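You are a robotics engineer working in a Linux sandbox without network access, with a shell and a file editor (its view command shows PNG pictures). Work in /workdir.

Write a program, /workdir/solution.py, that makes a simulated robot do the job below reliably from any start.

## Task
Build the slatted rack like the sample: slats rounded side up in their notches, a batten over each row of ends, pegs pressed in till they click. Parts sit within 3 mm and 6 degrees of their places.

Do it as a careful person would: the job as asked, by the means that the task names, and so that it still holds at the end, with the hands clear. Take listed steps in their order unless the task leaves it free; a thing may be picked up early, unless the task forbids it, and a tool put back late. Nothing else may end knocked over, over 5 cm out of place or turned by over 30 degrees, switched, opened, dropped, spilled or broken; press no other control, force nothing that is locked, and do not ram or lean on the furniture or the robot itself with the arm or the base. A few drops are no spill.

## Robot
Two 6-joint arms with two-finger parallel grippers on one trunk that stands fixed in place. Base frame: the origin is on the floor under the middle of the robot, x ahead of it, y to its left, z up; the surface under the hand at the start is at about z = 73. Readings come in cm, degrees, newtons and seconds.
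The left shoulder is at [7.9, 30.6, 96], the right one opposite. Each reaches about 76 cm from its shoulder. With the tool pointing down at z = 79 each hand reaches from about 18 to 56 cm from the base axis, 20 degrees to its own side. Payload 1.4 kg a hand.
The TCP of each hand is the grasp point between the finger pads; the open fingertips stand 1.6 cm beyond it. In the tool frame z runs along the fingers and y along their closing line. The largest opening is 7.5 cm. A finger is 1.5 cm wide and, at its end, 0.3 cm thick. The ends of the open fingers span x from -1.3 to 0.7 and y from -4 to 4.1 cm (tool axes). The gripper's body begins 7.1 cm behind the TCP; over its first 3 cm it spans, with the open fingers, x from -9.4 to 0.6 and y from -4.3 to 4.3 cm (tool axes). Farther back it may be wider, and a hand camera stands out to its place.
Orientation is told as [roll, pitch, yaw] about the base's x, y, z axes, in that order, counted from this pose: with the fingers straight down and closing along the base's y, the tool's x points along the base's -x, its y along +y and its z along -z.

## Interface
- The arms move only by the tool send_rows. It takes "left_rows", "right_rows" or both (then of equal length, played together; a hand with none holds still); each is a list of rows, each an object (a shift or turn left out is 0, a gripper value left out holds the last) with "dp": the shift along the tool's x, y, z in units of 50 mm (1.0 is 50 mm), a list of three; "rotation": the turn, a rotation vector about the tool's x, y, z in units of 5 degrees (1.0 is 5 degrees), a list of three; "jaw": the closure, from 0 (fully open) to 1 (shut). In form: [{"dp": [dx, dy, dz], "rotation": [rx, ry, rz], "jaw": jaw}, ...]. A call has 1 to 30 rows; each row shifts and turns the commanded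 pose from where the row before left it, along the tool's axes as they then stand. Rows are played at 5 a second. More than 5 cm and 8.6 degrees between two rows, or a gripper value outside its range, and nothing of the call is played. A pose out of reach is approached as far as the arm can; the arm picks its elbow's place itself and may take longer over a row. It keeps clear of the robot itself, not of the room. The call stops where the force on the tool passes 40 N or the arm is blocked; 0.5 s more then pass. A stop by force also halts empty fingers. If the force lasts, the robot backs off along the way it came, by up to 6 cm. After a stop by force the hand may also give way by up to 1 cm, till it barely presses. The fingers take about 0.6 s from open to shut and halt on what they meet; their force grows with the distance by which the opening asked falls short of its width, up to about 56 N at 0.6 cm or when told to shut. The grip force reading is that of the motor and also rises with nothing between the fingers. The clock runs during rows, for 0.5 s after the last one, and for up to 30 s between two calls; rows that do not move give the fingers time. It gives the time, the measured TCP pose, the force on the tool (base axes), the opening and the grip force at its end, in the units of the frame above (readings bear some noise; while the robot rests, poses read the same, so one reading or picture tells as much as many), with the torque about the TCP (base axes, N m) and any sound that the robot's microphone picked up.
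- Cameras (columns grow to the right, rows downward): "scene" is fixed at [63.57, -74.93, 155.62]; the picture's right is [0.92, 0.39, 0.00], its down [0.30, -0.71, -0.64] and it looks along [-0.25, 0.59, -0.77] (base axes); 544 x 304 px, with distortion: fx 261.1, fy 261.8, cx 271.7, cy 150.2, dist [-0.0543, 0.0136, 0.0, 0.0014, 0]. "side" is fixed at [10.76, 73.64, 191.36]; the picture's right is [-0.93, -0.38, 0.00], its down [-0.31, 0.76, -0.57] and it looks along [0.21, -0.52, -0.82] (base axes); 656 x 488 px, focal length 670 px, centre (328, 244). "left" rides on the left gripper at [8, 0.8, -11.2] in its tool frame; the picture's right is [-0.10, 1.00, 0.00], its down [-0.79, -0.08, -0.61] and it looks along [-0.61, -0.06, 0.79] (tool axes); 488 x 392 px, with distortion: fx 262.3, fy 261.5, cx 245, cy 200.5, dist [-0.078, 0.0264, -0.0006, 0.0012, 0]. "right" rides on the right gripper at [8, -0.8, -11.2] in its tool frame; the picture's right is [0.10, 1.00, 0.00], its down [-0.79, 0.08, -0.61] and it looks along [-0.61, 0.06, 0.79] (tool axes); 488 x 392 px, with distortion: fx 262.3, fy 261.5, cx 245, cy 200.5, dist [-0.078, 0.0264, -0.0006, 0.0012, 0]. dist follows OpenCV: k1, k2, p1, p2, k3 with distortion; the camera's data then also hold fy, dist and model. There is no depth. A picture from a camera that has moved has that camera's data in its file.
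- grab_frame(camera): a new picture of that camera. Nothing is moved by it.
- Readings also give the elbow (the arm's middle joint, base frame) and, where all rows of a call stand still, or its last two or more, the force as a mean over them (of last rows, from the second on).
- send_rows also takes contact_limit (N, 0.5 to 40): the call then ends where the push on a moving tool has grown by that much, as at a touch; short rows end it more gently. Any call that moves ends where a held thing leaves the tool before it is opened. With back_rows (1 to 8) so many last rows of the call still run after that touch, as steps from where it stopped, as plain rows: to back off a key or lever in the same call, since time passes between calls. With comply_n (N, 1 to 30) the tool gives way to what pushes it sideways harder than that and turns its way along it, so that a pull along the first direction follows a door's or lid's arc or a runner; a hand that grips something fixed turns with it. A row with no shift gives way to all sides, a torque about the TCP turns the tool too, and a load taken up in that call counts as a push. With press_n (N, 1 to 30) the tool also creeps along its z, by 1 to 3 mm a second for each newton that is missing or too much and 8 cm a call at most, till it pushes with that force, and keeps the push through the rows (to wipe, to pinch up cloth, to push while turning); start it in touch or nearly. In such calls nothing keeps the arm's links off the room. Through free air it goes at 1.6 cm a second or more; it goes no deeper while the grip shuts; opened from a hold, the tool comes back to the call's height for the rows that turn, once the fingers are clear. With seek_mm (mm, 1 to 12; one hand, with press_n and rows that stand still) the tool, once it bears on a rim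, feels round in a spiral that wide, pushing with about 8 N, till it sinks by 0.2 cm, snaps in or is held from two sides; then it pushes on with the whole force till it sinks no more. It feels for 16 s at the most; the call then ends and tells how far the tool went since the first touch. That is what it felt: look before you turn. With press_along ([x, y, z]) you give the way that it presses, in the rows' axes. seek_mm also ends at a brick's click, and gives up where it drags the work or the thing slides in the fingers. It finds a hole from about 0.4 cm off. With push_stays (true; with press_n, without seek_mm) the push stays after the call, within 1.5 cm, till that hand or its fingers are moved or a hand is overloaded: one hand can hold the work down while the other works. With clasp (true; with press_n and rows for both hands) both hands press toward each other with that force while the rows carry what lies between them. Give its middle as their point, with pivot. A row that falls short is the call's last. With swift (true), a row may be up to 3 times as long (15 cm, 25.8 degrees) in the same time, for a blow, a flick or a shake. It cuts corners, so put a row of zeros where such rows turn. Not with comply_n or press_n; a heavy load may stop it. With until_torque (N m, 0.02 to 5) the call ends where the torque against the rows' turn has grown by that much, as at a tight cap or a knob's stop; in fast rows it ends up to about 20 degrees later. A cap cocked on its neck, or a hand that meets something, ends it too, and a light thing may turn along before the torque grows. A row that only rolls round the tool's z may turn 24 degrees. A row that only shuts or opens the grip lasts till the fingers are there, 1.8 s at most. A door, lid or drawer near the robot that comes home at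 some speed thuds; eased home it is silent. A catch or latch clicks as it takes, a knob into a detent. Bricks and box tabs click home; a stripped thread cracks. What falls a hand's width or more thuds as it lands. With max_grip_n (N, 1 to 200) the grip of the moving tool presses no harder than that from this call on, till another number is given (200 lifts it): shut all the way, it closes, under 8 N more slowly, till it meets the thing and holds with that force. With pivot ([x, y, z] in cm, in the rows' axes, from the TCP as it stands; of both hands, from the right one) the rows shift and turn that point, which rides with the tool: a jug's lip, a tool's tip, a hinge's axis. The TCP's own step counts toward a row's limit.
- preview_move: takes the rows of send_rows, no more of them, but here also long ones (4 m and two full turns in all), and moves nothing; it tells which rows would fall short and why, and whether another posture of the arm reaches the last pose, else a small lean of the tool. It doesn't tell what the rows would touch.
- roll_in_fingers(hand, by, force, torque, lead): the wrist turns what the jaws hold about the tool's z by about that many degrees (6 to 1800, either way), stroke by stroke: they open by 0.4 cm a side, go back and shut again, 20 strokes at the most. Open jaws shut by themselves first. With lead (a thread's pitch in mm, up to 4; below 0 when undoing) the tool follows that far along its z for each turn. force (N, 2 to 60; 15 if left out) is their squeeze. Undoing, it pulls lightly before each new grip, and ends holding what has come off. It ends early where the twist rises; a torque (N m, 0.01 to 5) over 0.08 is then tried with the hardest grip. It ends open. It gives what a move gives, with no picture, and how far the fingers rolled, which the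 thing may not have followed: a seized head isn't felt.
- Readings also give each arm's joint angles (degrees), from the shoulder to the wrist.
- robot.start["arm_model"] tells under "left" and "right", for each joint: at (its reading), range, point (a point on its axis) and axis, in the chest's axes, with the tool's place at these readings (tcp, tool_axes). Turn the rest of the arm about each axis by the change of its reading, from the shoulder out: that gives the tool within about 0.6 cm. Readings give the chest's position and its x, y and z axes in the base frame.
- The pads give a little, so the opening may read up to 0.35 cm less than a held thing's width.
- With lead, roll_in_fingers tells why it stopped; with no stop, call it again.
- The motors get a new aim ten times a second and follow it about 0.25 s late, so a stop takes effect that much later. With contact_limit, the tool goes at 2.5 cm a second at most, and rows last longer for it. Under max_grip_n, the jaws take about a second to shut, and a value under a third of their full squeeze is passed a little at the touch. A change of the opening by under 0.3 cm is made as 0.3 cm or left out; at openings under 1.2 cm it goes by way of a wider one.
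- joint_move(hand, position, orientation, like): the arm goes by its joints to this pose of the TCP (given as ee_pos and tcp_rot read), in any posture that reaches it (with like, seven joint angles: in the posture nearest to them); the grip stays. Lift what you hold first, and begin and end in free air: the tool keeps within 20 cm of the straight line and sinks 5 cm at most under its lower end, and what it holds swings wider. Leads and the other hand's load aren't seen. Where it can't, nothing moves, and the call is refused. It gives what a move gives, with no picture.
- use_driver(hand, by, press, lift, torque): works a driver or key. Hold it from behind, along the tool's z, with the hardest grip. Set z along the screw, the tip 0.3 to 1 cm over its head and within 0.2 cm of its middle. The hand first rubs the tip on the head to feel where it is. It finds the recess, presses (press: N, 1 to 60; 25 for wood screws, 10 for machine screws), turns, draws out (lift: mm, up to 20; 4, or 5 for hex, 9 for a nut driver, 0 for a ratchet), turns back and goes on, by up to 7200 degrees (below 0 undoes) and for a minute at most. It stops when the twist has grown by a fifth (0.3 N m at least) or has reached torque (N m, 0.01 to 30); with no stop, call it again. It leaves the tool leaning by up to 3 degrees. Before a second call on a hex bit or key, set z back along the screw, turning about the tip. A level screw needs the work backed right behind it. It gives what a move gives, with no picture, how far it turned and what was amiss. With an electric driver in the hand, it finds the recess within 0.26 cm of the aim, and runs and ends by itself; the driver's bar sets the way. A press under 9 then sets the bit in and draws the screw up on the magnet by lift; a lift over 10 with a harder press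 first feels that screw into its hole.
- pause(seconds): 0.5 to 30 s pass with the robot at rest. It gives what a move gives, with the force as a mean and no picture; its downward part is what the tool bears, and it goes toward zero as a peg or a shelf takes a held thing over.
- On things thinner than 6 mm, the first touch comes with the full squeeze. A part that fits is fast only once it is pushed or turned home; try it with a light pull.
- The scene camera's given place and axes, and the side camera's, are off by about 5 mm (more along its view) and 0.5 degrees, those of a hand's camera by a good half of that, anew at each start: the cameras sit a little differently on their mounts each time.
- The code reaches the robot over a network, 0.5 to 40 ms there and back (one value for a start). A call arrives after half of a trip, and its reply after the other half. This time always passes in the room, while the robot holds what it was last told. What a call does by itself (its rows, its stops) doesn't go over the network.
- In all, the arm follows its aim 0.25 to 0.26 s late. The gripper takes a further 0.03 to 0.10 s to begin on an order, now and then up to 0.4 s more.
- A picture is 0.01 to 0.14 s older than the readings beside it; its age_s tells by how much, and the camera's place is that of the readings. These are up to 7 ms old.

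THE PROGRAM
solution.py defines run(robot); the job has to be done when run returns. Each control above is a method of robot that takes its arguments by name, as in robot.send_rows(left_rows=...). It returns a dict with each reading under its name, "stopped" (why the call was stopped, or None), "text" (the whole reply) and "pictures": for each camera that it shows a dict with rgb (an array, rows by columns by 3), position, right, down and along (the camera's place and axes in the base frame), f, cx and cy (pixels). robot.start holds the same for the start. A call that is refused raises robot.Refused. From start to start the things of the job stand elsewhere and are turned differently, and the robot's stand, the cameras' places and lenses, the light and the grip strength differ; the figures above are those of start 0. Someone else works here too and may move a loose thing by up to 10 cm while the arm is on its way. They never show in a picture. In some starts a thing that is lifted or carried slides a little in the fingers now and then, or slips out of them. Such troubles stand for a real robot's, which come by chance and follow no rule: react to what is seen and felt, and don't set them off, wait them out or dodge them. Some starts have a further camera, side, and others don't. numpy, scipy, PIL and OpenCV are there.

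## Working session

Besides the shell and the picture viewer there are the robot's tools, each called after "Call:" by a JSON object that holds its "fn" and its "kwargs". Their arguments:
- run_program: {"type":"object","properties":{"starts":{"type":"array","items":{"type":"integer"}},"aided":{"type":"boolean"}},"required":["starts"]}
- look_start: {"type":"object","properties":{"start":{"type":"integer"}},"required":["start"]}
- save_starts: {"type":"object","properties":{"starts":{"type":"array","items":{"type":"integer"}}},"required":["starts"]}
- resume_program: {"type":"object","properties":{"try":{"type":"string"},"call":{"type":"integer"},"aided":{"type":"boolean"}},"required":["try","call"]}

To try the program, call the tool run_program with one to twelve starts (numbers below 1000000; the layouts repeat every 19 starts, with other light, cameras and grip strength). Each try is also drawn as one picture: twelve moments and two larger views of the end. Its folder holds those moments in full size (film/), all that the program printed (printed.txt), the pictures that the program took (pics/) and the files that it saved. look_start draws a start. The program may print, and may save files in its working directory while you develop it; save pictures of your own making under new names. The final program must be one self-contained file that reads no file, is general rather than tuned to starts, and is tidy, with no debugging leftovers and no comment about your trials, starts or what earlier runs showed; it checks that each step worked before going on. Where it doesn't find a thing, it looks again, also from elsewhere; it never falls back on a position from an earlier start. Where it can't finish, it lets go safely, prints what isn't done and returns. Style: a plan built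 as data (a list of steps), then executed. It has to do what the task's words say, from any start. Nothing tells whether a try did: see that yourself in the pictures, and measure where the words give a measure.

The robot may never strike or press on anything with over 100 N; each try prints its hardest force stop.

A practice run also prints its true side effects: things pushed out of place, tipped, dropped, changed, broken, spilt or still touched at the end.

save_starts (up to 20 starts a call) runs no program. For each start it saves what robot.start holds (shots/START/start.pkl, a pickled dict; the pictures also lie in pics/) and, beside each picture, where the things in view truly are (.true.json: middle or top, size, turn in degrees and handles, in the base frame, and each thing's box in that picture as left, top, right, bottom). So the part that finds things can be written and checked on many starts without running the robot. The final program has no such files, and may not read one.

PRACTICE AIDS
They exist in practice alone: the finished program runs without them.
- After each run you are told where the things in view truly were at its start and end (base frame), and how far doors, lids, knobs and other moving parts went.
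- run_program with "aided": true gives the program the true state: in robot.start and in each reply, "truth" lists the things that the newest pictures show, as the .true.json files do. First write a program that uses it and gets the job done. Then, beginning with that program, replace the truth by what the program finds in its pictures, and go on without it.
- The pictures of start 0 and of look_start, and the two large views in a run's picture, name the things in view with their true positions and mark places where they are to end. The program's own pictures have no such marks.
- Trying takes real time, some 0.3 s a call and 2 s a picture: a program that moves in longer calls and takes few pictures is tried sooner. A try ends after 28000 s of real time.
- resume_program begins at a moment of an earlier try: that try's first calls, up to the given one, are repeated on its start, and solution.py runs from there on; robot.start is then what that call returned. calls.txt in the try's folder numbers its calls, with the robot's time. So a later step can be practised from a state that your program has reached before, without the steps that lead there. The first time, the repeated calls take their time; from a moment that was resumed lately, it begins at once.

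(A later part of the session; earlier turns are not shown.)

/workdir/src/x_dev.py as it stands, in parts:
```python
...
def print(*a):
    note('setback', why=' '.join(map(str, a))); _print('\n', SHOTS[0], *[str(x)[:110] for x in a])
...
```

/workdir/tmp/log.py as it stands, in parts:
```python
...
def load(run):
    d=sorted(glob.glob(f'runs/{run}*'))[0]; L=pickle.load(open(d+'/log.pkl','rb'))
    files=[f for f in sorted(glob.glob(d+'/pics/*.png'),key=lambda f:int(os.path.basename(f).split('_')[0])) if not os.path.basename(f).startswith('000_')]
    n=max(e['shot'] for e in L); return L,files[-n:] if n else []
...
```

```bash
cd /workdir && cat src/g_plan.py src/x_dev.py tmp/mk.py tmp/log.py
```

```text
# ---------------------------------------------------------------- the plan

def is_stuck(bench, arm):
    """Whether a held peg may be in one of the frame's holes."""
    tip = abs(apply(inverse(bench.frame.pose) @ arm.tool @ arm.load.pose, PEG_POINT)[0])
    return norm(tip[:2] - (HOLE_X, HOLE_Y)) < 1.5 and tip[2] < FRAME_TOP - 0.2


def clear_hands(bench):
    """Lays down whatever is held and parks both arms."""
    for arm in bench.arms:
        if arm.load and arm.load.kind == "peg" and is_stuck(bench, arm):
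            arm.load = None
            arm.grip(WIDTH["peg"] + SPARE)
        if arm.aim is None:
            arm.back_off(bench.table + 14)
        if arm.load and arm.opening < WIDTH[arm.load.kind] - 0.5:
            arm.load = None
        if arm.tool[2, 3] < bench.table + 9:
            arm.move([above(arm.tool, 3)], 0.3, touching=True)
        if arm.load:
            room = Room(bench)
            spots = free_spots(bench, room, arm.load.kind, arm.tool[:3, 3])
            put_down(bench, arm, next(spot for spot in spots if any(takes(room, spot, [(0, arm, arm.hold)]))))
    for arm in bench.arms:
        if bench.frame:
            travel(bench, arm, parked(arm))
        else:
            arm.go_by_joints(parked(arm))


PLAN = ([(seat_slat, place) for place in SLAT_PLACES] + [(lay_batten, place) for place in BATTEN_PLACES]
        + [(step, place) for step in (stand_peg, press_peg) for place in PEG_PLACES])
ROUNDS = 8


def run(robot):
    """Works through the plan; after a setback it takes stock anew and goes on with what is left."""
    bench = Bench(robot)
    for _ in range(ROUNDS):
        try:
            clear_hands(bench)
            take_stock(bench)
            for step, place in PLAN:
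                if (step, place) not in bench.done:
                    step(bench, place)
                    bench.done.add((step, place))
                    bench.level_frame()
            break
        except (Setback, robot.Refused) as setback:
            print("Setback:", setback)
    clear_hands(bench)
    undone = [f"{step.__name__} ({place.name})" for step, place in PLAN if (step, place) not in bench.done]
    print("Not done: " + ", ".join(undone) if undone else "The rack is built.")
import pickle, time, traceback
LOG, SHOTS = [], [0]
def note(tag, **kw):
    LOG.append(dict(tag=tag, shot=SHOTS[0], **kw))
def dump():
    pickle.dump(LOG, open('log.pkl', 'wb'))
_look, _fit, _send, _reach = Arm.look, fit, Arm.send, Arm.reach
def look(self):
    s = _look(self); SHOTS[0] += 1; s.number = SHOTS[0]
    note('look', side=self.side, q=s.q, drive=s.drive, opening=s.opening, truth=self.reply.get('truth'))
    return s
def fit(v, thing, others, doubt, reach, riders=()):
    seen = _fit(v, thing, others, doubt, reach, riders)
    note('fit', number=v.number, side=v.arm.side, view=v.pose, mount=v.arm.errors.mount(), opening=v.opening, kind=thing.kind, guess=thing.pose, pose=seen.pose,
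         score=seen.score, certainty=seen.certainty, others=[(o.kind, o.pose) for o in others], doubt=doubt, reach=reach, riders=[(o.kind, o.pose) for o in riders])
    return seen
def send(self, rows, **options):
    try: _send(self, rows, **options)
    finally:
        r = self.reply; text = [l for l in r['text'].split('\n') if not l.startswith(('left', 'right', 'chest', 'clock'))]
        note('send', side=self.side, rows=len(rows), clock=r['clock'], q=self.q, aim=self.aim, tool=self.tool, opening=self.opening, force=r[self.side + '_ft_force'], text=text, truth=r.get('truth'))
def reach(self, goals, pace, opening=None, touching=False):
    q0 = self.q; _reach(self, goals, pace, opening, touching)
    note('reach', side=self.side, q0=q0, goal=goals[-1], q=self.q, drive=self.drive, lead=self.lead.copy(), pace=pace, touching=touching, miss=self.tool[:3, 3] - self.errors.tool(goals[-1])[:3, 3])
Arm.look, Arm.send, Arm.reach = look, send, reach
CALLS, STATE = [0], None
class Counting:
    def __init__(self, robot): self.robot, self.start, self.Refused = robot, robot.start, robot.Refused
    def __getattr__(self, name):
        def call(**kw):
            CALLS[0] += 1; return getattr(self.robot, name)(**kw)
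        return call
def state_of(b):
    return dict(call=CALLS[0], arms=[(a.errors.values, a.lead.copy(), a.drive) for a in b.arms], frame=b.frame.pose, built={p.name: w for p, w in b.built.items()},
                done=[(f.__name__, p.name) for f, p in b.done], loose=[(t.kind, t.pose) for t in b.loose], table=b.table, outline=b.outline)
_Bench, _stock, _run, _print = Bench, take_stock, run, print
def Bench(robot):
    b = _Bench(robot)
    if STATE:
        named = {p.name: p for p in PLACES}
        for a, (values, lead, drive) in zip(b.arms, STATE['arms']): a.errors.values, a.lead, a.drive = values, lead, drive
        b.frame, b.built, b.done = Thing('frame', STATE['frame']), {named[n]: w for n, w in STATE['built'].items()}, {(f, p) for f, p in PLAN if (f.__name__, p.name) in STATE['done'] or p.name in STATE['done']}
        b.loose, b.table, b.outline, b.clutter = [Thing(*t) for t in STATE['loose']], STATE['table'], STATE['outline'], np.full((1, 1), np.inf)
    return b
def take_stock(bench):
    _stock(bench)
    note('stock', table=bench.table, clutter=bench.clutter, things=[(t.kind, t.pose) for t in bench.things()], errors=[a.errors.values for a in bench.arms])
    _print(f'[stock {SHOTS[0]}: {len(bench.loose)}+{len(bench.built)}]', end=' ')
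def logged(step):
    def call(bench, *what):
        note('place', name=step.__name__ + ' ' + what[0].name, state=state_of(bench)); step(bench, *what); _print(SHOTS[0], end=' ')
    call.__name__ = step.__name__; return call
PLAN = [(logged(step), *what) for step, *what in PLAN]
def print(*a):
    note('setback', why=' '.join(map(str, a))); _print('\n', SHOTS[0], *[str(x)[:110] for x in a])
def run(robot):
    note('start', start=robot.start); CALLS[0] = STATE['call'] if STATE else 0
    try: _run(Counting(robot))
    except Exception: _print(traceback.format_exc()[-900:])
    finally: dump()
"""python tmp/mk.py [RUN 'step name' [nth]] [extra.py]: builds the dev solution.py"""
import sys,glob,pickle
args=[a for a in sys.argv[1:] if not a.endswith('.py')]
s=''.join(open(f).read() for f in sorted(glob.glob('/workdir/src/[a-x]_*.py')))
if args:
    d=sorted(glob.glob(f'/workdir/runs/{args[0]}*'))[0]; L=pickle.load(open(d+'/log.pkl','rb'))
    st=[e for e in L if e['tag']=='place' and e['name'].startswith(args[1])][int(args[2]) if len(args)>2 else 0]['state']
    s+=f"STATE = pickle.loads({pickle.dumps(st)!r})\n"; print('resume',d.split('/')[-1],'call',st['call'])
s+=''.join(open(a).read() for a in sys.argv[1:] if a.endswith('.py'))
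compile(s,'solution.py','exec'); open('/workdir/solution.py','w').write(s)
"""python tmp/log.py RUN list FROM TO [tags] | show N N N ... [k=2 crop=..]"""
exec(open('/workdir/tmp/lib.py').read())
def note(*a,**k): pass
def load(run):
    d=sorted(glob.glob(f'runs/{run}*'))[0]; L=pickle.load(open(d+'/log.pkl','rb'))
    files=[f for f in sorted(glob.glob(d+'/pics/*.png'),key=lambda f:int(os.path.basename(f).split('_')[0])) if not os.path.basename(f).startswith('000_')]
    n=max(e['shot'] for e in L); return L,files[-n:] if n else []
def picture(f):
    j=json.load(open(f[:-4]+'.json')); j['rgb']=cv2.imread(f)[:,:,::-1].copy(); return j
def view_of(e,files):
    v=View(picture(files[e['number']-1]),e['view']); Mi=inverse(e['mount'])
    if e['kind']!='fingertips': v.hidden=v.cover([apply(Mi,s) for s in finger_solids(e['opening'],FINGER)+[PALM]])
    return v
def d6(a,b): return untwist(inverse(a)@b)*[1,1,1,57.3,57.3,57.3]
def line(e):
    t=e['tag']
    if t=='fit': return f"fit {e['kind']} {e['score']:.2f} d{d6(e['guess'],e['pose'])} at {e['pose'][:3,3]}"
    if t=='send': return f"send {e['side']} {e['rows']} t{e['clock']} {e['tool'][:3,3]} o{e['opening']} F{e['force']} {e['text'] or ''}"
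    if t=='reach': return f"reach {e['side']} miss{e['miss']} want{np.degrees(e['goal']-e['q0'])} lack{np.degrees(e['goal']-e['q'])} {'touch' if e['touching'] else ''}"
    if t in('look','start','stock'): return t
    return t+' '+' '.join(f"{k}={np.round(v,2).tolist() if isinstance(v,(np.ndarray,float)) else v}" for k,v in e.items() if k not in('tag','shot','grip','truth','state'))
if __name__=='__main__':
    L,files=load(sys.argv[1])
    if sys.argv[2]=='list':
        for e in L:
            if int(sys.argv[3])<=e['shot']<=int(sys.argv[4]) and (e['tag'] in sys.argv[5:] or (len(sys.argv)<6 and e['tag']!='look')): print(e['shot'],line(e))
    else:
        opt=dict(k=1,crop=None,cols=3); ims=[]
        for a in sys.argv[3:]:
            if '=' in a: opt[a.split('=')[0]]=eval(a.split('=')[1])
        for a in sys.argv[3:]:
            if '=' in a: continue
            es=[e for e in L if e['tag']=='fit' and e['number']==int(a)]; last={}
            for e in es: last[e['kind']]=e
            if not es:
                im=cv2.resize(picture(files[int(a)-1])['rgb'],None,fx=opt['k'],fy=opt['k'],interpolation=cv2.INTER_CUBIC); c=opt['crop']; k=opt['k']
                ims.append(im[c[1]*k:c[3]*k,c[0]*k:c[2]*k] if c else im); continue
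            v=view_of(es[0],files); things=[Thing(e['kind'],e['pose']) for e in last.values()]
            things+=[Thing(k,e['pose']@inverse(e['guess'])@p) for e in last.values() for k,p in e.get('riders',[]) if not any(k==t.kind and norm(p[:3,3]-t.centre)<1.5 for t in things)]
            others=[Thing(k,p) for k,p in es[-1]['others'] if not any(k==t.kind and norm(p[:3,3]-t.centre)<1.5 for t in things)]
            im=draw(v,things,others,opt['k'],opt['crop'],True).copy(); cv2.putText(im,a,(5,20),0,.6,(255,255,255),2); ims.append(im)
        mosaic(ims,min(opt['cols'],len(ims)))
```

View /workdir/start0/pics/000_side.png

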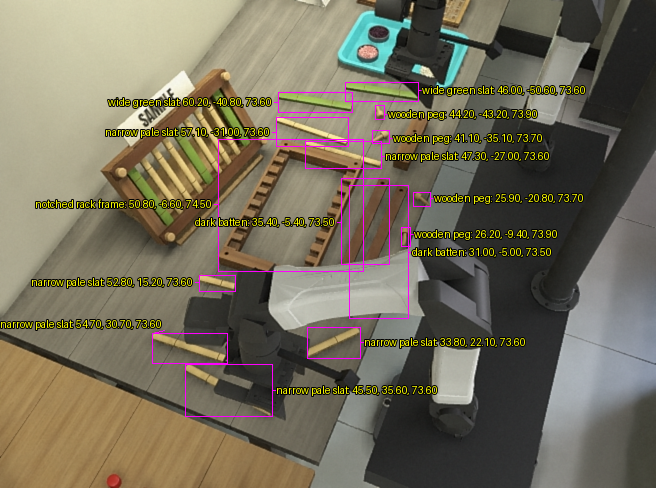

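```bash
cd /workdir && ls runs && ls runs/020* && cat runs/020*/printed.txt | tail -30 && python tmp/log.py 020 list 0 200 place setback peg seat fetch | cut -c1-200; cat tmp/lib.py
```

```text
002_start0
003_start0
003_start3
004_start0
005_start0
006_start0
007_start0
008_start1
008_start14
008_start2
008_start6
008_start9
009_start0
010_start0
011_start0
012_start0
013_start0
014_start0
015_start0
016_start0
017_start0
018_start0
019_start0
020_start0
calls.txt
film
film.png
log.pkl
pics
printed.txt
solution.py
[stock 8: 4+11] 16 24 39 
 42 Setback: right arm stopped: stopped in row 13 (right hand): the held thing left the tool; the commanded pose is now the

 42 Not done: stand_peg (near left peg), press_peg (far right peg), press_peg (far left peg), press_peg (near righ
8 place name=stand_peg far right peg
8 fetch side=right cost=7.0 along=0 lean=30
11 seat yaw=-102.58 q=[-10.28, 76.4, 53.02, 46.85, 31.36, 92.05]
16 peg miss=[0.08, 0.06, 0.94]
16 place name=stand_peg far left peg
16 fetch side=right cost=1.16 along=0 lean=-30
19 seat yaw=46.81 q=[36.13, 71.46, 43.83, 18.86, 83.07, -9.9]
24 peg miss=[0.09, 0.0, 1.08]
24 place name=stand_peg near right peg
24 fetch side=right cost=7.92 along=0 lean=30
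27 seat yaw=-72.73 q=[-9.68, 57.32, 81.83, 64.43, 54.75, 52.74]
39 peg miss=[-0.05, 0.02, 1.07]
39 place name=stand_peg near left peg
39 fetch side=right cost=0.27 along=0 lean=-39
42 seat yaw=61.64 q=[44.35, 42.35, 114.0, -32.49, 76.62, -11.88]
42 setback why=Setback: right arm stopped: stopped in row 13 (right hand): the held thing left the tool; the commanded pose is now the measured one
42 setback why=Not done: stand_peg (near left peg), press_peg (far right peg), press_peg (far left peg), press_peg (near right peg), press_peg (near left peg)
import sys,pickle,glob,json,time,os
os.chdir('/workdir')
for f in sorted(glob.glob('src/[a-w]_*.py')): exec(compile(open(f).read(),f,'exec'))
np.set_printoptions(precision=2,suppress=True,linewidth=170)
def mosaic(ims,cols,path='tmp/a.png',k=1):
    ims=[cv2.resize(i,None,fx=k,fy=k,interpolation=cv2.INTER_CUBIC if k>1 else cv2.INTER_AREA) if k!=1 else i for i in ims]
    while len(ims)%cols: ims.append(ims[0]*0)
    cv2.imwrite(path,np.vstack([np.hstack(ims[i:i+cols]) for i in range(0,len(ims),cols)])[:,:,::-1])
def draw(view,things,others=(),k=2,crop=None,mask=False):
    im=cv2.resize(np.clip(view.image-4,0,255).astype(np.uint8),None,fx=k,fy=k,interpolation=cv2.INTER_CUBIC)
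    if mask:
        cs,_=cv2.findContours(cv2.resize(view.hidden,None,fx=k,fy=k,interpolation=0),cv2.RETR_LIST,cv2.CHAIN_APPROX_SIMPLE); cv2.drawContours(im,cs,-1,(0,200,255),1)
    for t in things:
        idx,steps,sides=expected_edges(view,t,list(others)+list(things))
        if not len(idx): continue
        px,ac,_=image_edges(view,t,idx); off=find_edges(view,t,px,ac,steps,sides,2)
        for p,o in zip(px,off):
            x,y=((p+.5)*k-.5).round().astype(int); im[max(y-(k>1),0):y+1,max(x-(k>1),0):x+1]=(0,0,255) if abs(o)<0.9 else (255,0,0)
    if crop: im=im[crop[1]*k:crop[3]*k,crop[0]*k:crop[2]*k]
    return im
def true_things(tr):
    out=[]
    for t in tr:
        n=t['name']; x,y,z=t['centre']
        if 'frame' in n: out.append(Thing('frame',shift(x,y,z-1.5)@turn('z',(t['yaw']+180)%180-90)))
        elif 'slat' in n: out.append(Thing('green slat' if 'green' in n else 'pale slat',shift(x,y,z-.6)@turn('z',(t['yaw']+180)%180-90)))
        elif 'batten' in n: out.append(Thing('batten',shift(x,y,z-.5)@turn('z',t['yaw'])))
        else: out.append(Thing('peg',shift(x,y,z)@turn('z',t['yaw'])))
    return out
```

```bash
cd /workdir && cat tmp/r1.py && cat > tmp/press.py <<'E'
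ROUNDS=1
PLAN=[(f,p) for f,p in PLAN if p.name!='near left peg']
E
python tmp/mk.py 020 "stand_peg near left peg" 0 tmp/press.py
```

```text
ROUNDS = 1
resume 020_start0 call 515
```

Call:
{"fn": "resume_program", "kwargs": {"try": "020_start0", "call": 515, "aided": true}}

```text
start 0: the program ran to its end; ended at 915 s after 43 calls; force stops 0; side effects: none; picture: runs/021_start0/film.png
truly, at the start (base frame, cm): notched rack frame middle [50.8, -6.6, 74.5], turned -88.0 degrees; wide green slat middle [51.6, 21.9, 73.6], turned -88.0 degrees; narrow pale slat middle [45.5, 35.6, 73.6], turned -96.0 degrees; narrow pale slat middle [33.8, 22.1, 73.6], turned -41.0 degrees; narrow pale slat middle [54.7, 30.7, 73.6], turned -87.0 degrees; wide green slat middle [60.2, -40.8, 73.6], turned 99.0 degrees; narrow pale slat middle [52.8, 15.2, 73.6], turned -84.0 degrees; narrow pale slat middle [47.3, -27.0, 73.6], turned -89.0 degrees; narrow pale slat middle [57.1, -31.0, 73.6], turned -92.0 degrees; wide green slat middle [46.0, -50.6, 73.6], turned 100.0 degrees; dark batten middle [31.0, -5.0, 73.5], turned -90.0 degrees; dark batten middle [35.4, -5.4, 73.5], turned -89.0 degrees; wooden peg middle [44.2, -43.2, 73.9], turned -57.0 degrees; wooden peg middle [26.2, -9.4, 73.9], turned 102.0 degrees; wooden peg middle [25.9, -20.8, 73.7], turned 167.0 degrees; wooden peg middle [41.1, -35.1, 73.7], turned 52.0 degrees
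truly, at the end (base frame, cm): notched rack frame middle [50.7, -6.6, 74.5], turned -88.0 degrees; wide green slat middle [50.3, 6.7, 75.4], turned -88.0 degrees; narrow pale slat middle [50.4, 3.4, 75.4], turned -88.0 degrees; narrow pale slat middle [50.7, -3.3, 75.4], turned -88.0 degrees; narrow pale slat middle [50.6, 0.0, 75.4], turned -88.0 degrees; wide green slat middle [50.8, -6.6, 75.4], turned 92.0 degrees; narrow pale slat middle [50.9, -10.0, 75.4], turned -88.0 degrees; narrow pale slat middle [51.1, -13.4, 75.4], turned -88.0 degrees; narrow pale slat middle [51.2, -16.7, 75.4], turned -88.0 degrees; wide green slat middle [51.3, -20.0, 75.4], turned 92.0 degrees; dark batten middle [42.2, -6.9, 76.6], turned -88.0 degrees; dark batten middle [58.0, -5.9, 76.6], turned -94.0 degrees; wooden peg middle [55.4, -28.0, 73.7], turned 125.0 degrees; wooden peg middle [26.2, -9.4, 73.9], turned 102.0 degrees; wooden peg middle [54.6, 5.1, 75.0], turned 82.0 degrees; wooden peg middle [42.7, -23.2, 77.5], turned -64.0 degrees
[stock 16: 2+6] arm, yaw, lean)
                    for arm in bench.arms for yaw in range(-45, 46, 15) for lean in (10, 16, 22, 28, 35, 42))
  File "solution.py", line 1047, in cheapest
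    return min((option for option in options if option[0] < np.inf), key=lambda o: o[0], default=None)
  File "solution.py", line 1047, in <genexpr>
    return min((option for option in options if option[0] < np.inf), key=lambda o: o[0], default=None)
                                     ^^^^^^^
  File "solution.py", line 1479, in <genexpr>
    best = cheapest((strain(arm, room, above(pressing(yaw, lean), -0.8), 0) + abs(lean - 10) / 5 + abs(yaw) / 60, arm, yaw, lean)
                                             ~~~~~~~~^^^^^^^^^^^
  File "solution.py", line 1476, in pressing
    head = apply(bench.built[place], (-PEG_HEAD, 0, 0))
                 ~~~~~~~~~~~^^^^^^^
KeyError: <<run_path>.Place object at 0x7fa14a669d60>
```

View /workdir/runs/021_start0/film.png

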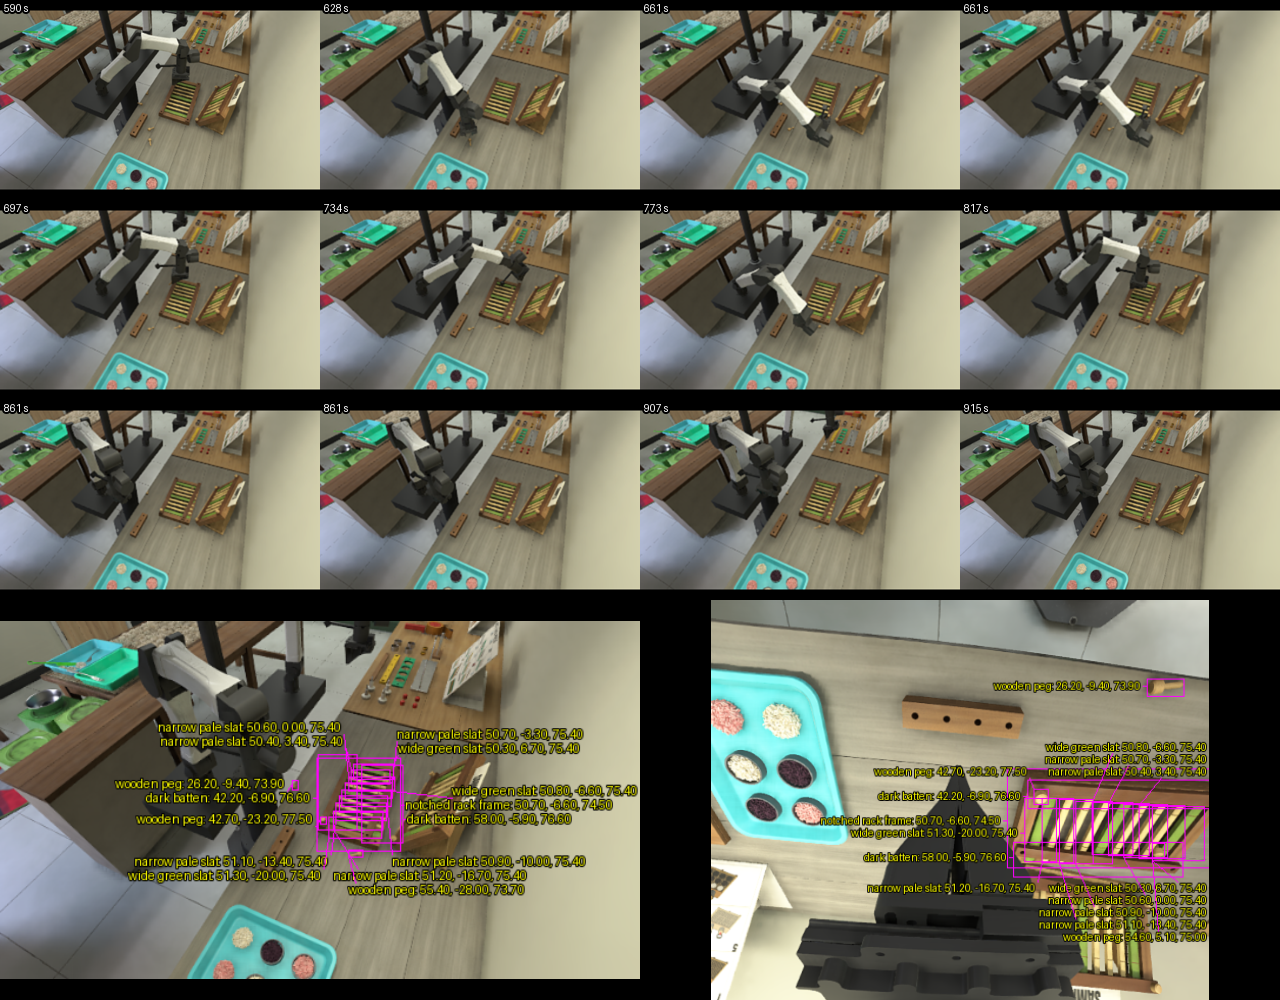

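```bash
cd /workdir && head -3 runs/021_start0/calls.txt | cut -c1-200; sed -n '350,362p;512,520p' runs/021_start0/calls.txt | cut -c1-160; echo; sed -n '350,362p;512,520p' runs/020_start0/calls.txt | cut -c1-160
```

```text
1 0.0 s grab_frame
2 0.1 s grab_frame
3 0.8 s joint_move
350 580.8 s grab_frame
351 582.4 s send_rows
352 583.5 s send_rows
353 585.8 s send_rows
354 589.9 s send_rows
355 589.9 s grab_frame
356 589.9 s grab_frame
357 589.9 s grab_frame
358 590.6 s joint_move
359 591.4 s joint_move
360 595.1 s send_rows
361 596.0 s send_rows
362 597.1 s send_rows
512 848.2 s send_rows
513 849.5 s send_rows
514 851.6 s send_rows
515 851.6 s grab_frame
516 851.7 s grab_frame
517 851.7 s grab_frame
518 853.0 s send_rows
519 853.7 s joint_move
520 854.4 s joint_move

350 580.8 s grab_frame
351 582.4 s send_rows
352 583.5 s send_rows
353 585.8 s send_rows
354 589.9 s send_rows
355 589.9 s grab_frame
356 589.9 s grab_frame
357 589.9 s grab_frame
358 590.6 s joint_move
359 591.4 s joint_move
360 595.1 s send_rows
361 596.0 s send_rows
362 597.1 s send_rows
512 848.5 s send_rows
513 849.8 s send_rows
514 851.9 s send_rows
515 852.0 s grab_frame
516 856.4 s send_rows
517 856.4 s grab_frame
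518 857.6 s send_rows
519 857.6 s grab_frame
520 860.0 s send_rows
```

```bash
cd /workdir && python tmp/log.py 020 list 9 24 fit tip steer | cut -c1-150 | grep -v "fit frame" ; python tmp/log.py 020 show 10 11 13 14 18 19 21 23 k=3 cols=4 "crop=(190,130,310,280)"
```

```text
9 fit peg 0.71 d[ 0.23  0.16 -0.1   0.02 -1.85 -1.65] at [ 43.07 -41.71  73.93]
10 fit peg 0.90 d[ 0.14  0.   -0.04  0.01 -0.58  0.41] at [ 43.15 -41.82  73.89]
11 fit peg 0.26 d[ 0.08  0.    0.05 -0.   -0.55 -0.04] at [ 42.73 -41.84  78.04]
12 fit batten 0.84 d[ 0.1   0.05 -0.01  0.    0.    0.12] at [58.93 -6.   76.02]
12 fit batten 0.85 d[-0.   -0.   -0.01  0.01 -0.   -0.03] at [58.93 -5.99 76.02]
13 fit peg 0.59 d[ 0.06  0.    0.07  0.    0.32 -0.  ] at [ 59.43 -22.54  82.79]
13 fit peg 0.52 d[ 0.17  0.01  0.01  0.    2.27 -0.04] at [ 59.45 -22.49  82.69]
13 steer miss=[[-0.24, -0.0, 1.72]]
14 fit peg 0.88 d[ 0.01 -0.    0.    0.   -0.18 -0.  ] at [ 59.74 -22.54  81.14]
14 steer miss=[[-0.09, -0.22, 0.07]]
15 fit peg 0.83 d[ 0.01 -0.   -0.    0.   -0.04 -0.  ] at [ 59.84 -22.42  80.95]
15 steer miss=[[0.01, -0.04, -0.05]]
15 tip at=[-0.03, -0.07, -0.4] F=[-1.2, 0.5, 1.3]
15 tip at=[-0.03, -0.07, -0.4] F=[-1.2, 0.5, 1.3]
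15 tip at=[-0.03, -0.04, -0.95] F=[3.4, -1.5, 2.5]
15 tip at=[-0.11, -0.04, -1.18] F=[-1.9, 1.0, 3.7]
15 tip at=[-0.17, 0.07, -1.91] F=[2.0, -1.1, 5.0]
15 tip at=[-0.05, 0.03, -1.64] F=[-0.2, -0.4, -0.2]
15 tip at=[-0.05, 0.03, -1.64] F=[-0.2, -0.4, -0.2]
16 fit peg 0.69 d[ 0.21  0.06 -0.08 -0.01 -0.35  0.06] at [ 59.9  -22.32  79.04]
17 fit peg 0.90 d[-0.06 -0.13 -0.01  0.01  1.68 -0.66] at [ 27.11 -20.67  74.03]
18 fit peg 0.82 d[-0.05  0.09  0.16 -0.01  0.53 -0.99] at [ 27.1  -20.76  74.2 ]
19 fit peg 0.68 d[ 0.03 -0.02  0.2  -0.    1.72  0.01] at [ 27.31 -20.58  78.79]
20 fit batten 0.84 d[ 0.03  0.08 -0.01  0.01  0.    0.01] at [59.01 -6.06 76.04]
20 fit batten 0.86 d[-0.   -0.   -0.01  0.01  0.    0.  ] at [59.02 -6.06 76.04]
21 fit peg 0.49 d[-0.01 -0.    0.05 -0.   -0.13  0.  ] at [58.25 10.14 83.35]
21 fit peg 0.31 d[ -0.31   0.02   0.22  -0.   -13.41   0.16] at [58.16 10.   83.65]
21 steer miss=[[-0.03, -0.06, 2.6]]
22 fit peg 0.56 d[-0.01  0.    0.04 -0.   -0.62  0.  ] at [58.28 10.15 80.7 ]
22 fit peg 0.07 d[ -0.3    0.02   0.2    0.   -13.07   0.15] at [58.18 10.02 80.99]
22 steer miss=[[-0.18, 0.14, -0.03]]
23 fit peg 0.46 d[-0.01  0.    0.01 -0.   -0.65  0.  ] at [58.56  9.94 80.79]
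23 fit peg 0.27 d[-0.05  0.01  0.09 -0.   -3.85 -0.03] at [58.51  9.88 80.83]
23 steer miss=[[0.02, -0.08, -0.01]]
23 tip at=[-0.26, 0.26, -0.17] F=[1.4, 2.6, -0.1]
23 tip at=[-0.36, 0.12, -0.41] F=[1.4, 1.1, -0.3]
23 tip at=[-0.83, -0.16, -1.12] F=[0.0, 1.3, 0.1]
23 tip at=[-0.77, -0.14, -1.03] F=[-0.3, 1.2, -0.7]
23 tip at=[-0.05, 0.09, -1.47] F=[-1.1, -0.2, 3.6]
23 tip at=[-0.09, 0.01, -1.75] F=[1.4, 0.8, 3.1]
23 tip at=[-0.15, 0.0, -2.06] F=[-0.9, -0.8, 6.5]
23 tip at=[0.02, 0.09, -1.79] F=[0.6, 1.0, 0.0]
23 tip at=[0.02, 0.09, -1.79] F=[0.6, 1.0, 0.0]
24 fit peg 0.88 d[-0.06  0.06 -0.06 -0.   -2.82  0.2 ] at [58.74 10.07 78.68]
```

View /workdir/tmp/a.png

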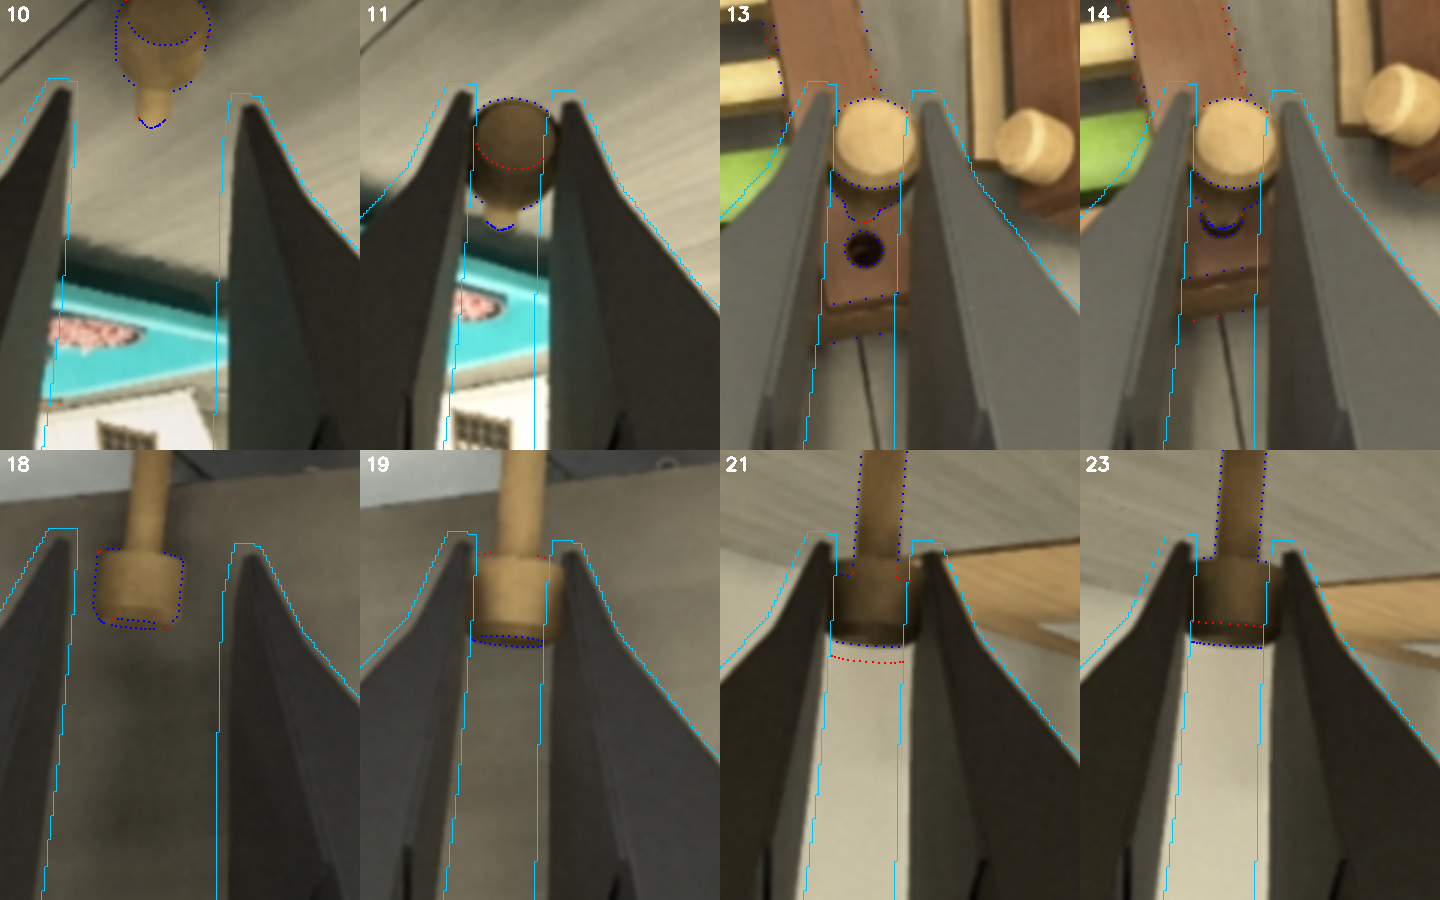

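```bash
cd /workdir && for r in 016 019 020 021; do echo == $r; python - <<E
import pickle,glob
L=pickle.load(open(glob.glob('runs/${r}*')[0]+'/log.pkl','rb'))
row=[];
for e in L:
    if e['tag']=='built':
        row.append(f"{e['score']:.2f}")
        if len(row)==15: print(e['shot'],' '.join(row)); row=[]
E
done; python tmp/log.py 021 show 3 4 7 8 k=1 cols=2
```

```text
== 016
16 0.16 0.02 0.19 0.10 0.09 0.13 0.13 0.14 0.14 0.18 0.47 0.21 0.13 0.17 0.22
48 0.79 1.00 1.00 0.14 0.01 0.15 0.12 0.12 0.13 0.13 0.21 0.20 0.15 0.26 0.11
126 0.96 1.00 1.00 0.93 0.72 0.65 0.62 0.73 0.83 0.84 0.95 0.32 0.36 0.12 0.25
137 1.00 1.00 1.00 0.90 0.72 0.65 0.61 0.75 0.79 0.85 0.94 0.39 0.27 0.22 0.23
== 019
8 1.00 1.00 1.00 0.97 0.71 0.65 0.62 0.74 0.86 0.85 0.98 0.33 0.32 0.19 0.22
== 020
8 1.00 1.00 1.00 1.00 0.73 0.65 0.62 0.74 0.93 0.87 0.96 0.38 0.30 0.16 0.23
== 021
8 0.81 0.75 0.79 0.72 0.67 0.64 0.61 0.74 0.57 0.23 0.96 0.20 0.25 0.91 0.23
16 0.49 0.66 0.57 0.46 0.50 0.57 0.27 0.50 0.24 0.28 0.94 0.18 0.28 0.87 0.08
```

View /workdir/tmp/a.png

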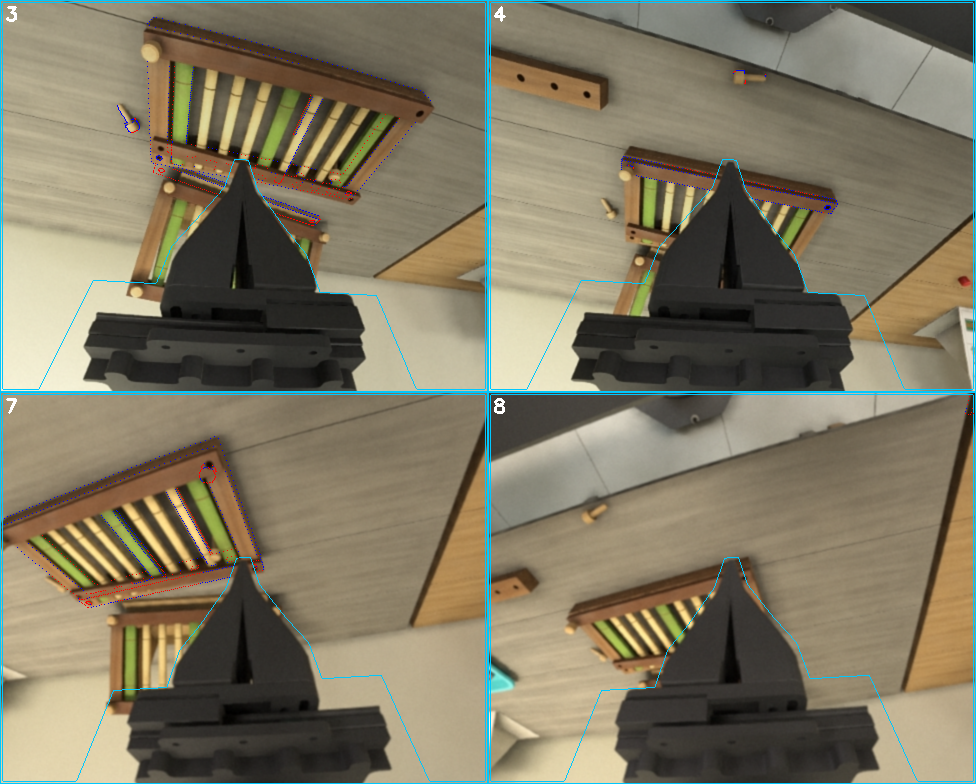

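```bash
cd /workdir && cat tmp/geofit.py | head -60; cat tmp/g1.py; python - <<'E'
import pickle,glob
L=pickle.load(open('runs/020_start0/log.pkl','rb'))
e=[e for e in L if e['tag']=='send' and e['truth']][0]
print([t for t in e['truth'] if 'peg' in t['name']][:2])
E
```

```text
def geofit(kind,make,p0,sig,obs,rounds=5,reach=4,bias=True):
    """obs: list of [views,thing,others,doubt]; make(p)->Shape"""
    p=np.array(p0,float); p0=p.copy(); sig=np.array(sig,float)
    for it in range(rounds):
        sh=SHAPES[kind]=make(p); V=sh.corners; nh=16*len(sh.holes); P=sh.points[:len(sh.points)-nh]
        W=np.zeros((len(P),len(V)))
        for n,(x,t) in enumerate(zip(P,sh.tangents)):
            d=V-x; s=d@t; on=norm(d-s[:,None]*t,axis=1)<1e-6
            a=np.flatnonzero(on&(s<0)); b=np.flatnonzero(on&(s>0)); a=a[s[a].argmax()]; b=b[s[b].argmin()]
            W[n,a]=s[b]/(s[b]-s[a]); W[n,b]=1-W[n,a]
        dP=[]
        for e in np.eye(len(p)):
            s2=make(p+1e-4*e); dP.append(np.vstack([W@(s2.corners-V),(s2.points[len(s2.points)-nh:]-sh.points[len(P):]).reshape(-1,3)]))
        A=np.diag(sig**-2.); g=-A@(p-p0); sc=[];res=[]
        for o in obs:
            views,th,others,doubt=o[:4]
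            if len(o)==4: o.append(th.pose)
            t=fit(views[0],Thing(kind,o[4]),others,doubt,reach); sc.append(t.score)
            prior=np.diag((np.array(doubt)*np.repeat([1,np.pi/180],3))**-2.); J=[];r=[]
            for v in views:
                idx,steps,sides=expected_edges(v,t,[t,*others])
                if not len(idx): continue
                px,ac,_=image_edges(v,t,idx); off=find_edges(v,t,px,ac,steps,sides,3); C=inverse(v.pose)@t.pose; X=sh.points[idx]
                mv=[v.pixels(apply(C@twist(1e-4*e),X)) for e in np.eye(6)]+[v.pixels(apply(C,X+d[idx])) for d in dP]
                ok=np.isfinite(off); J.append((((np.array(mv)-px)*ac).sum(2).T/1e-4)[ok]); r.append(off[ok])
            if not J: continue
            J=np.vstack(J); r=np.concatenate(r); w=1/(1+(r/.8)**2); H=J.T*w@J; b=J.T*w@r; res.append(r)
            H[:6,:6]+=prior; b[:6]-=prior@untwist(inverse(o[4])@t.pose)
            K=H[6:,:6]@np.linalg.inv(H[:6,:6]); A+=H[6:,6:]-K@H[:6,6:]; g+=b[6:]-K@b[:6]; o[1]=t
        p=p+np.linalg.solve(A,g)
        print(kind,'score',np.percentile(sc,[10,50,90]),'res',np.median(abs(np.concatenate(res))).round(2),np.round(p,3).tolist())
    print('  sd',np.sqrt(np.diag(np.linalg.inv(A))).round(3).tolist()); SHAPES[kind]=make(p)
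    return p
exec(open('/workdir/tmp/log.py').read().split("if __name__")[0]); exec(open('tmp/geofit.py').read())
obs=[]
for run in sys.argv[1:]:
    L,files=load(run); last={}
    for e in L:
        if e['tag']=='fit' and e['kind']=='frame' and e['number']>8 and e['score']>.25: last[e['number']]=e
    es=list(last.values()); es=es[::max(1,len(es)//25)]
    for e in es: obs.append([[view_of(e,files)],Thing('frame',e['pose']),[Thing(*o) for o in e['others']],(.3,.3,.3,1,1,1)])
def mk(p):
    half_x,half_y,top,floor,pitch,rail,wall,bar,hg,hp,hx,hy,hr,cw,ch=p
    NY=(np.arange(9)-4)*pitch; halves=np.array([hg if 'green' in k else hp for k in PATTERN]); solids=[]
    for s in (-1, 1):
        solids.append(box((-half_x, half_x), (s * bar, s * half_y), (0, top)))
        solids.append(box((s * rail, s * half_x), (-bar, bar), (0, floor)))
        solids.append(box((s * wall, s * half_x), (-bar, bar), (floor, top)))
        for tooth in zip(np.r_[-bar, NY + halves], np.r_[NY - halves, bar]):
            solids.append(np.vstack([box((s * rail, s * wall), tooth, (floor, top-ch)),box((s * rail, s * wall), (tooth[0]+cw*(tooth[0]>-bar),tooth[1]-cw*(tooth[1]<bar)), [top])]))
    return Shape(solids,(150,105,68),[(x,y,top,hr) for x in(-hx,hx) for y in(-hy,hy)],gap=.5)
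print(len(obs))
geofit('frame',mk,[10,17.6,3,1.73,3.354,7.2,9.41,15,1.08,.73,8.6,16.3,.45,.15,.17],[.01,.01,.1,.2,.05,.1,.1,.1,.1,.1,.1,.1,.1,.1,.1],obs,5)
mosaic([draw(o[0][0],[o[1]],o[2],2,(40,0,440,300)) for o in (obs[0],obs[-1])],2)
[{'name': 'wooden peg', 'centre': [44.2, -43.2, 73.9], 'size': [1.8, 1.8, 4.2], 'yaw': -57.0, 'tilt': 89, 'foot_top_z': [73.0, 74.8]}, {'name': 'wooden peg', 'centre': [26.2, -9.4, 73.9], 'size': [1.8, 1.8, 4.2], 'yaw': 102.0, 'tilt': 89, 'foot_top_z': [73.0, 74.8]}]
```

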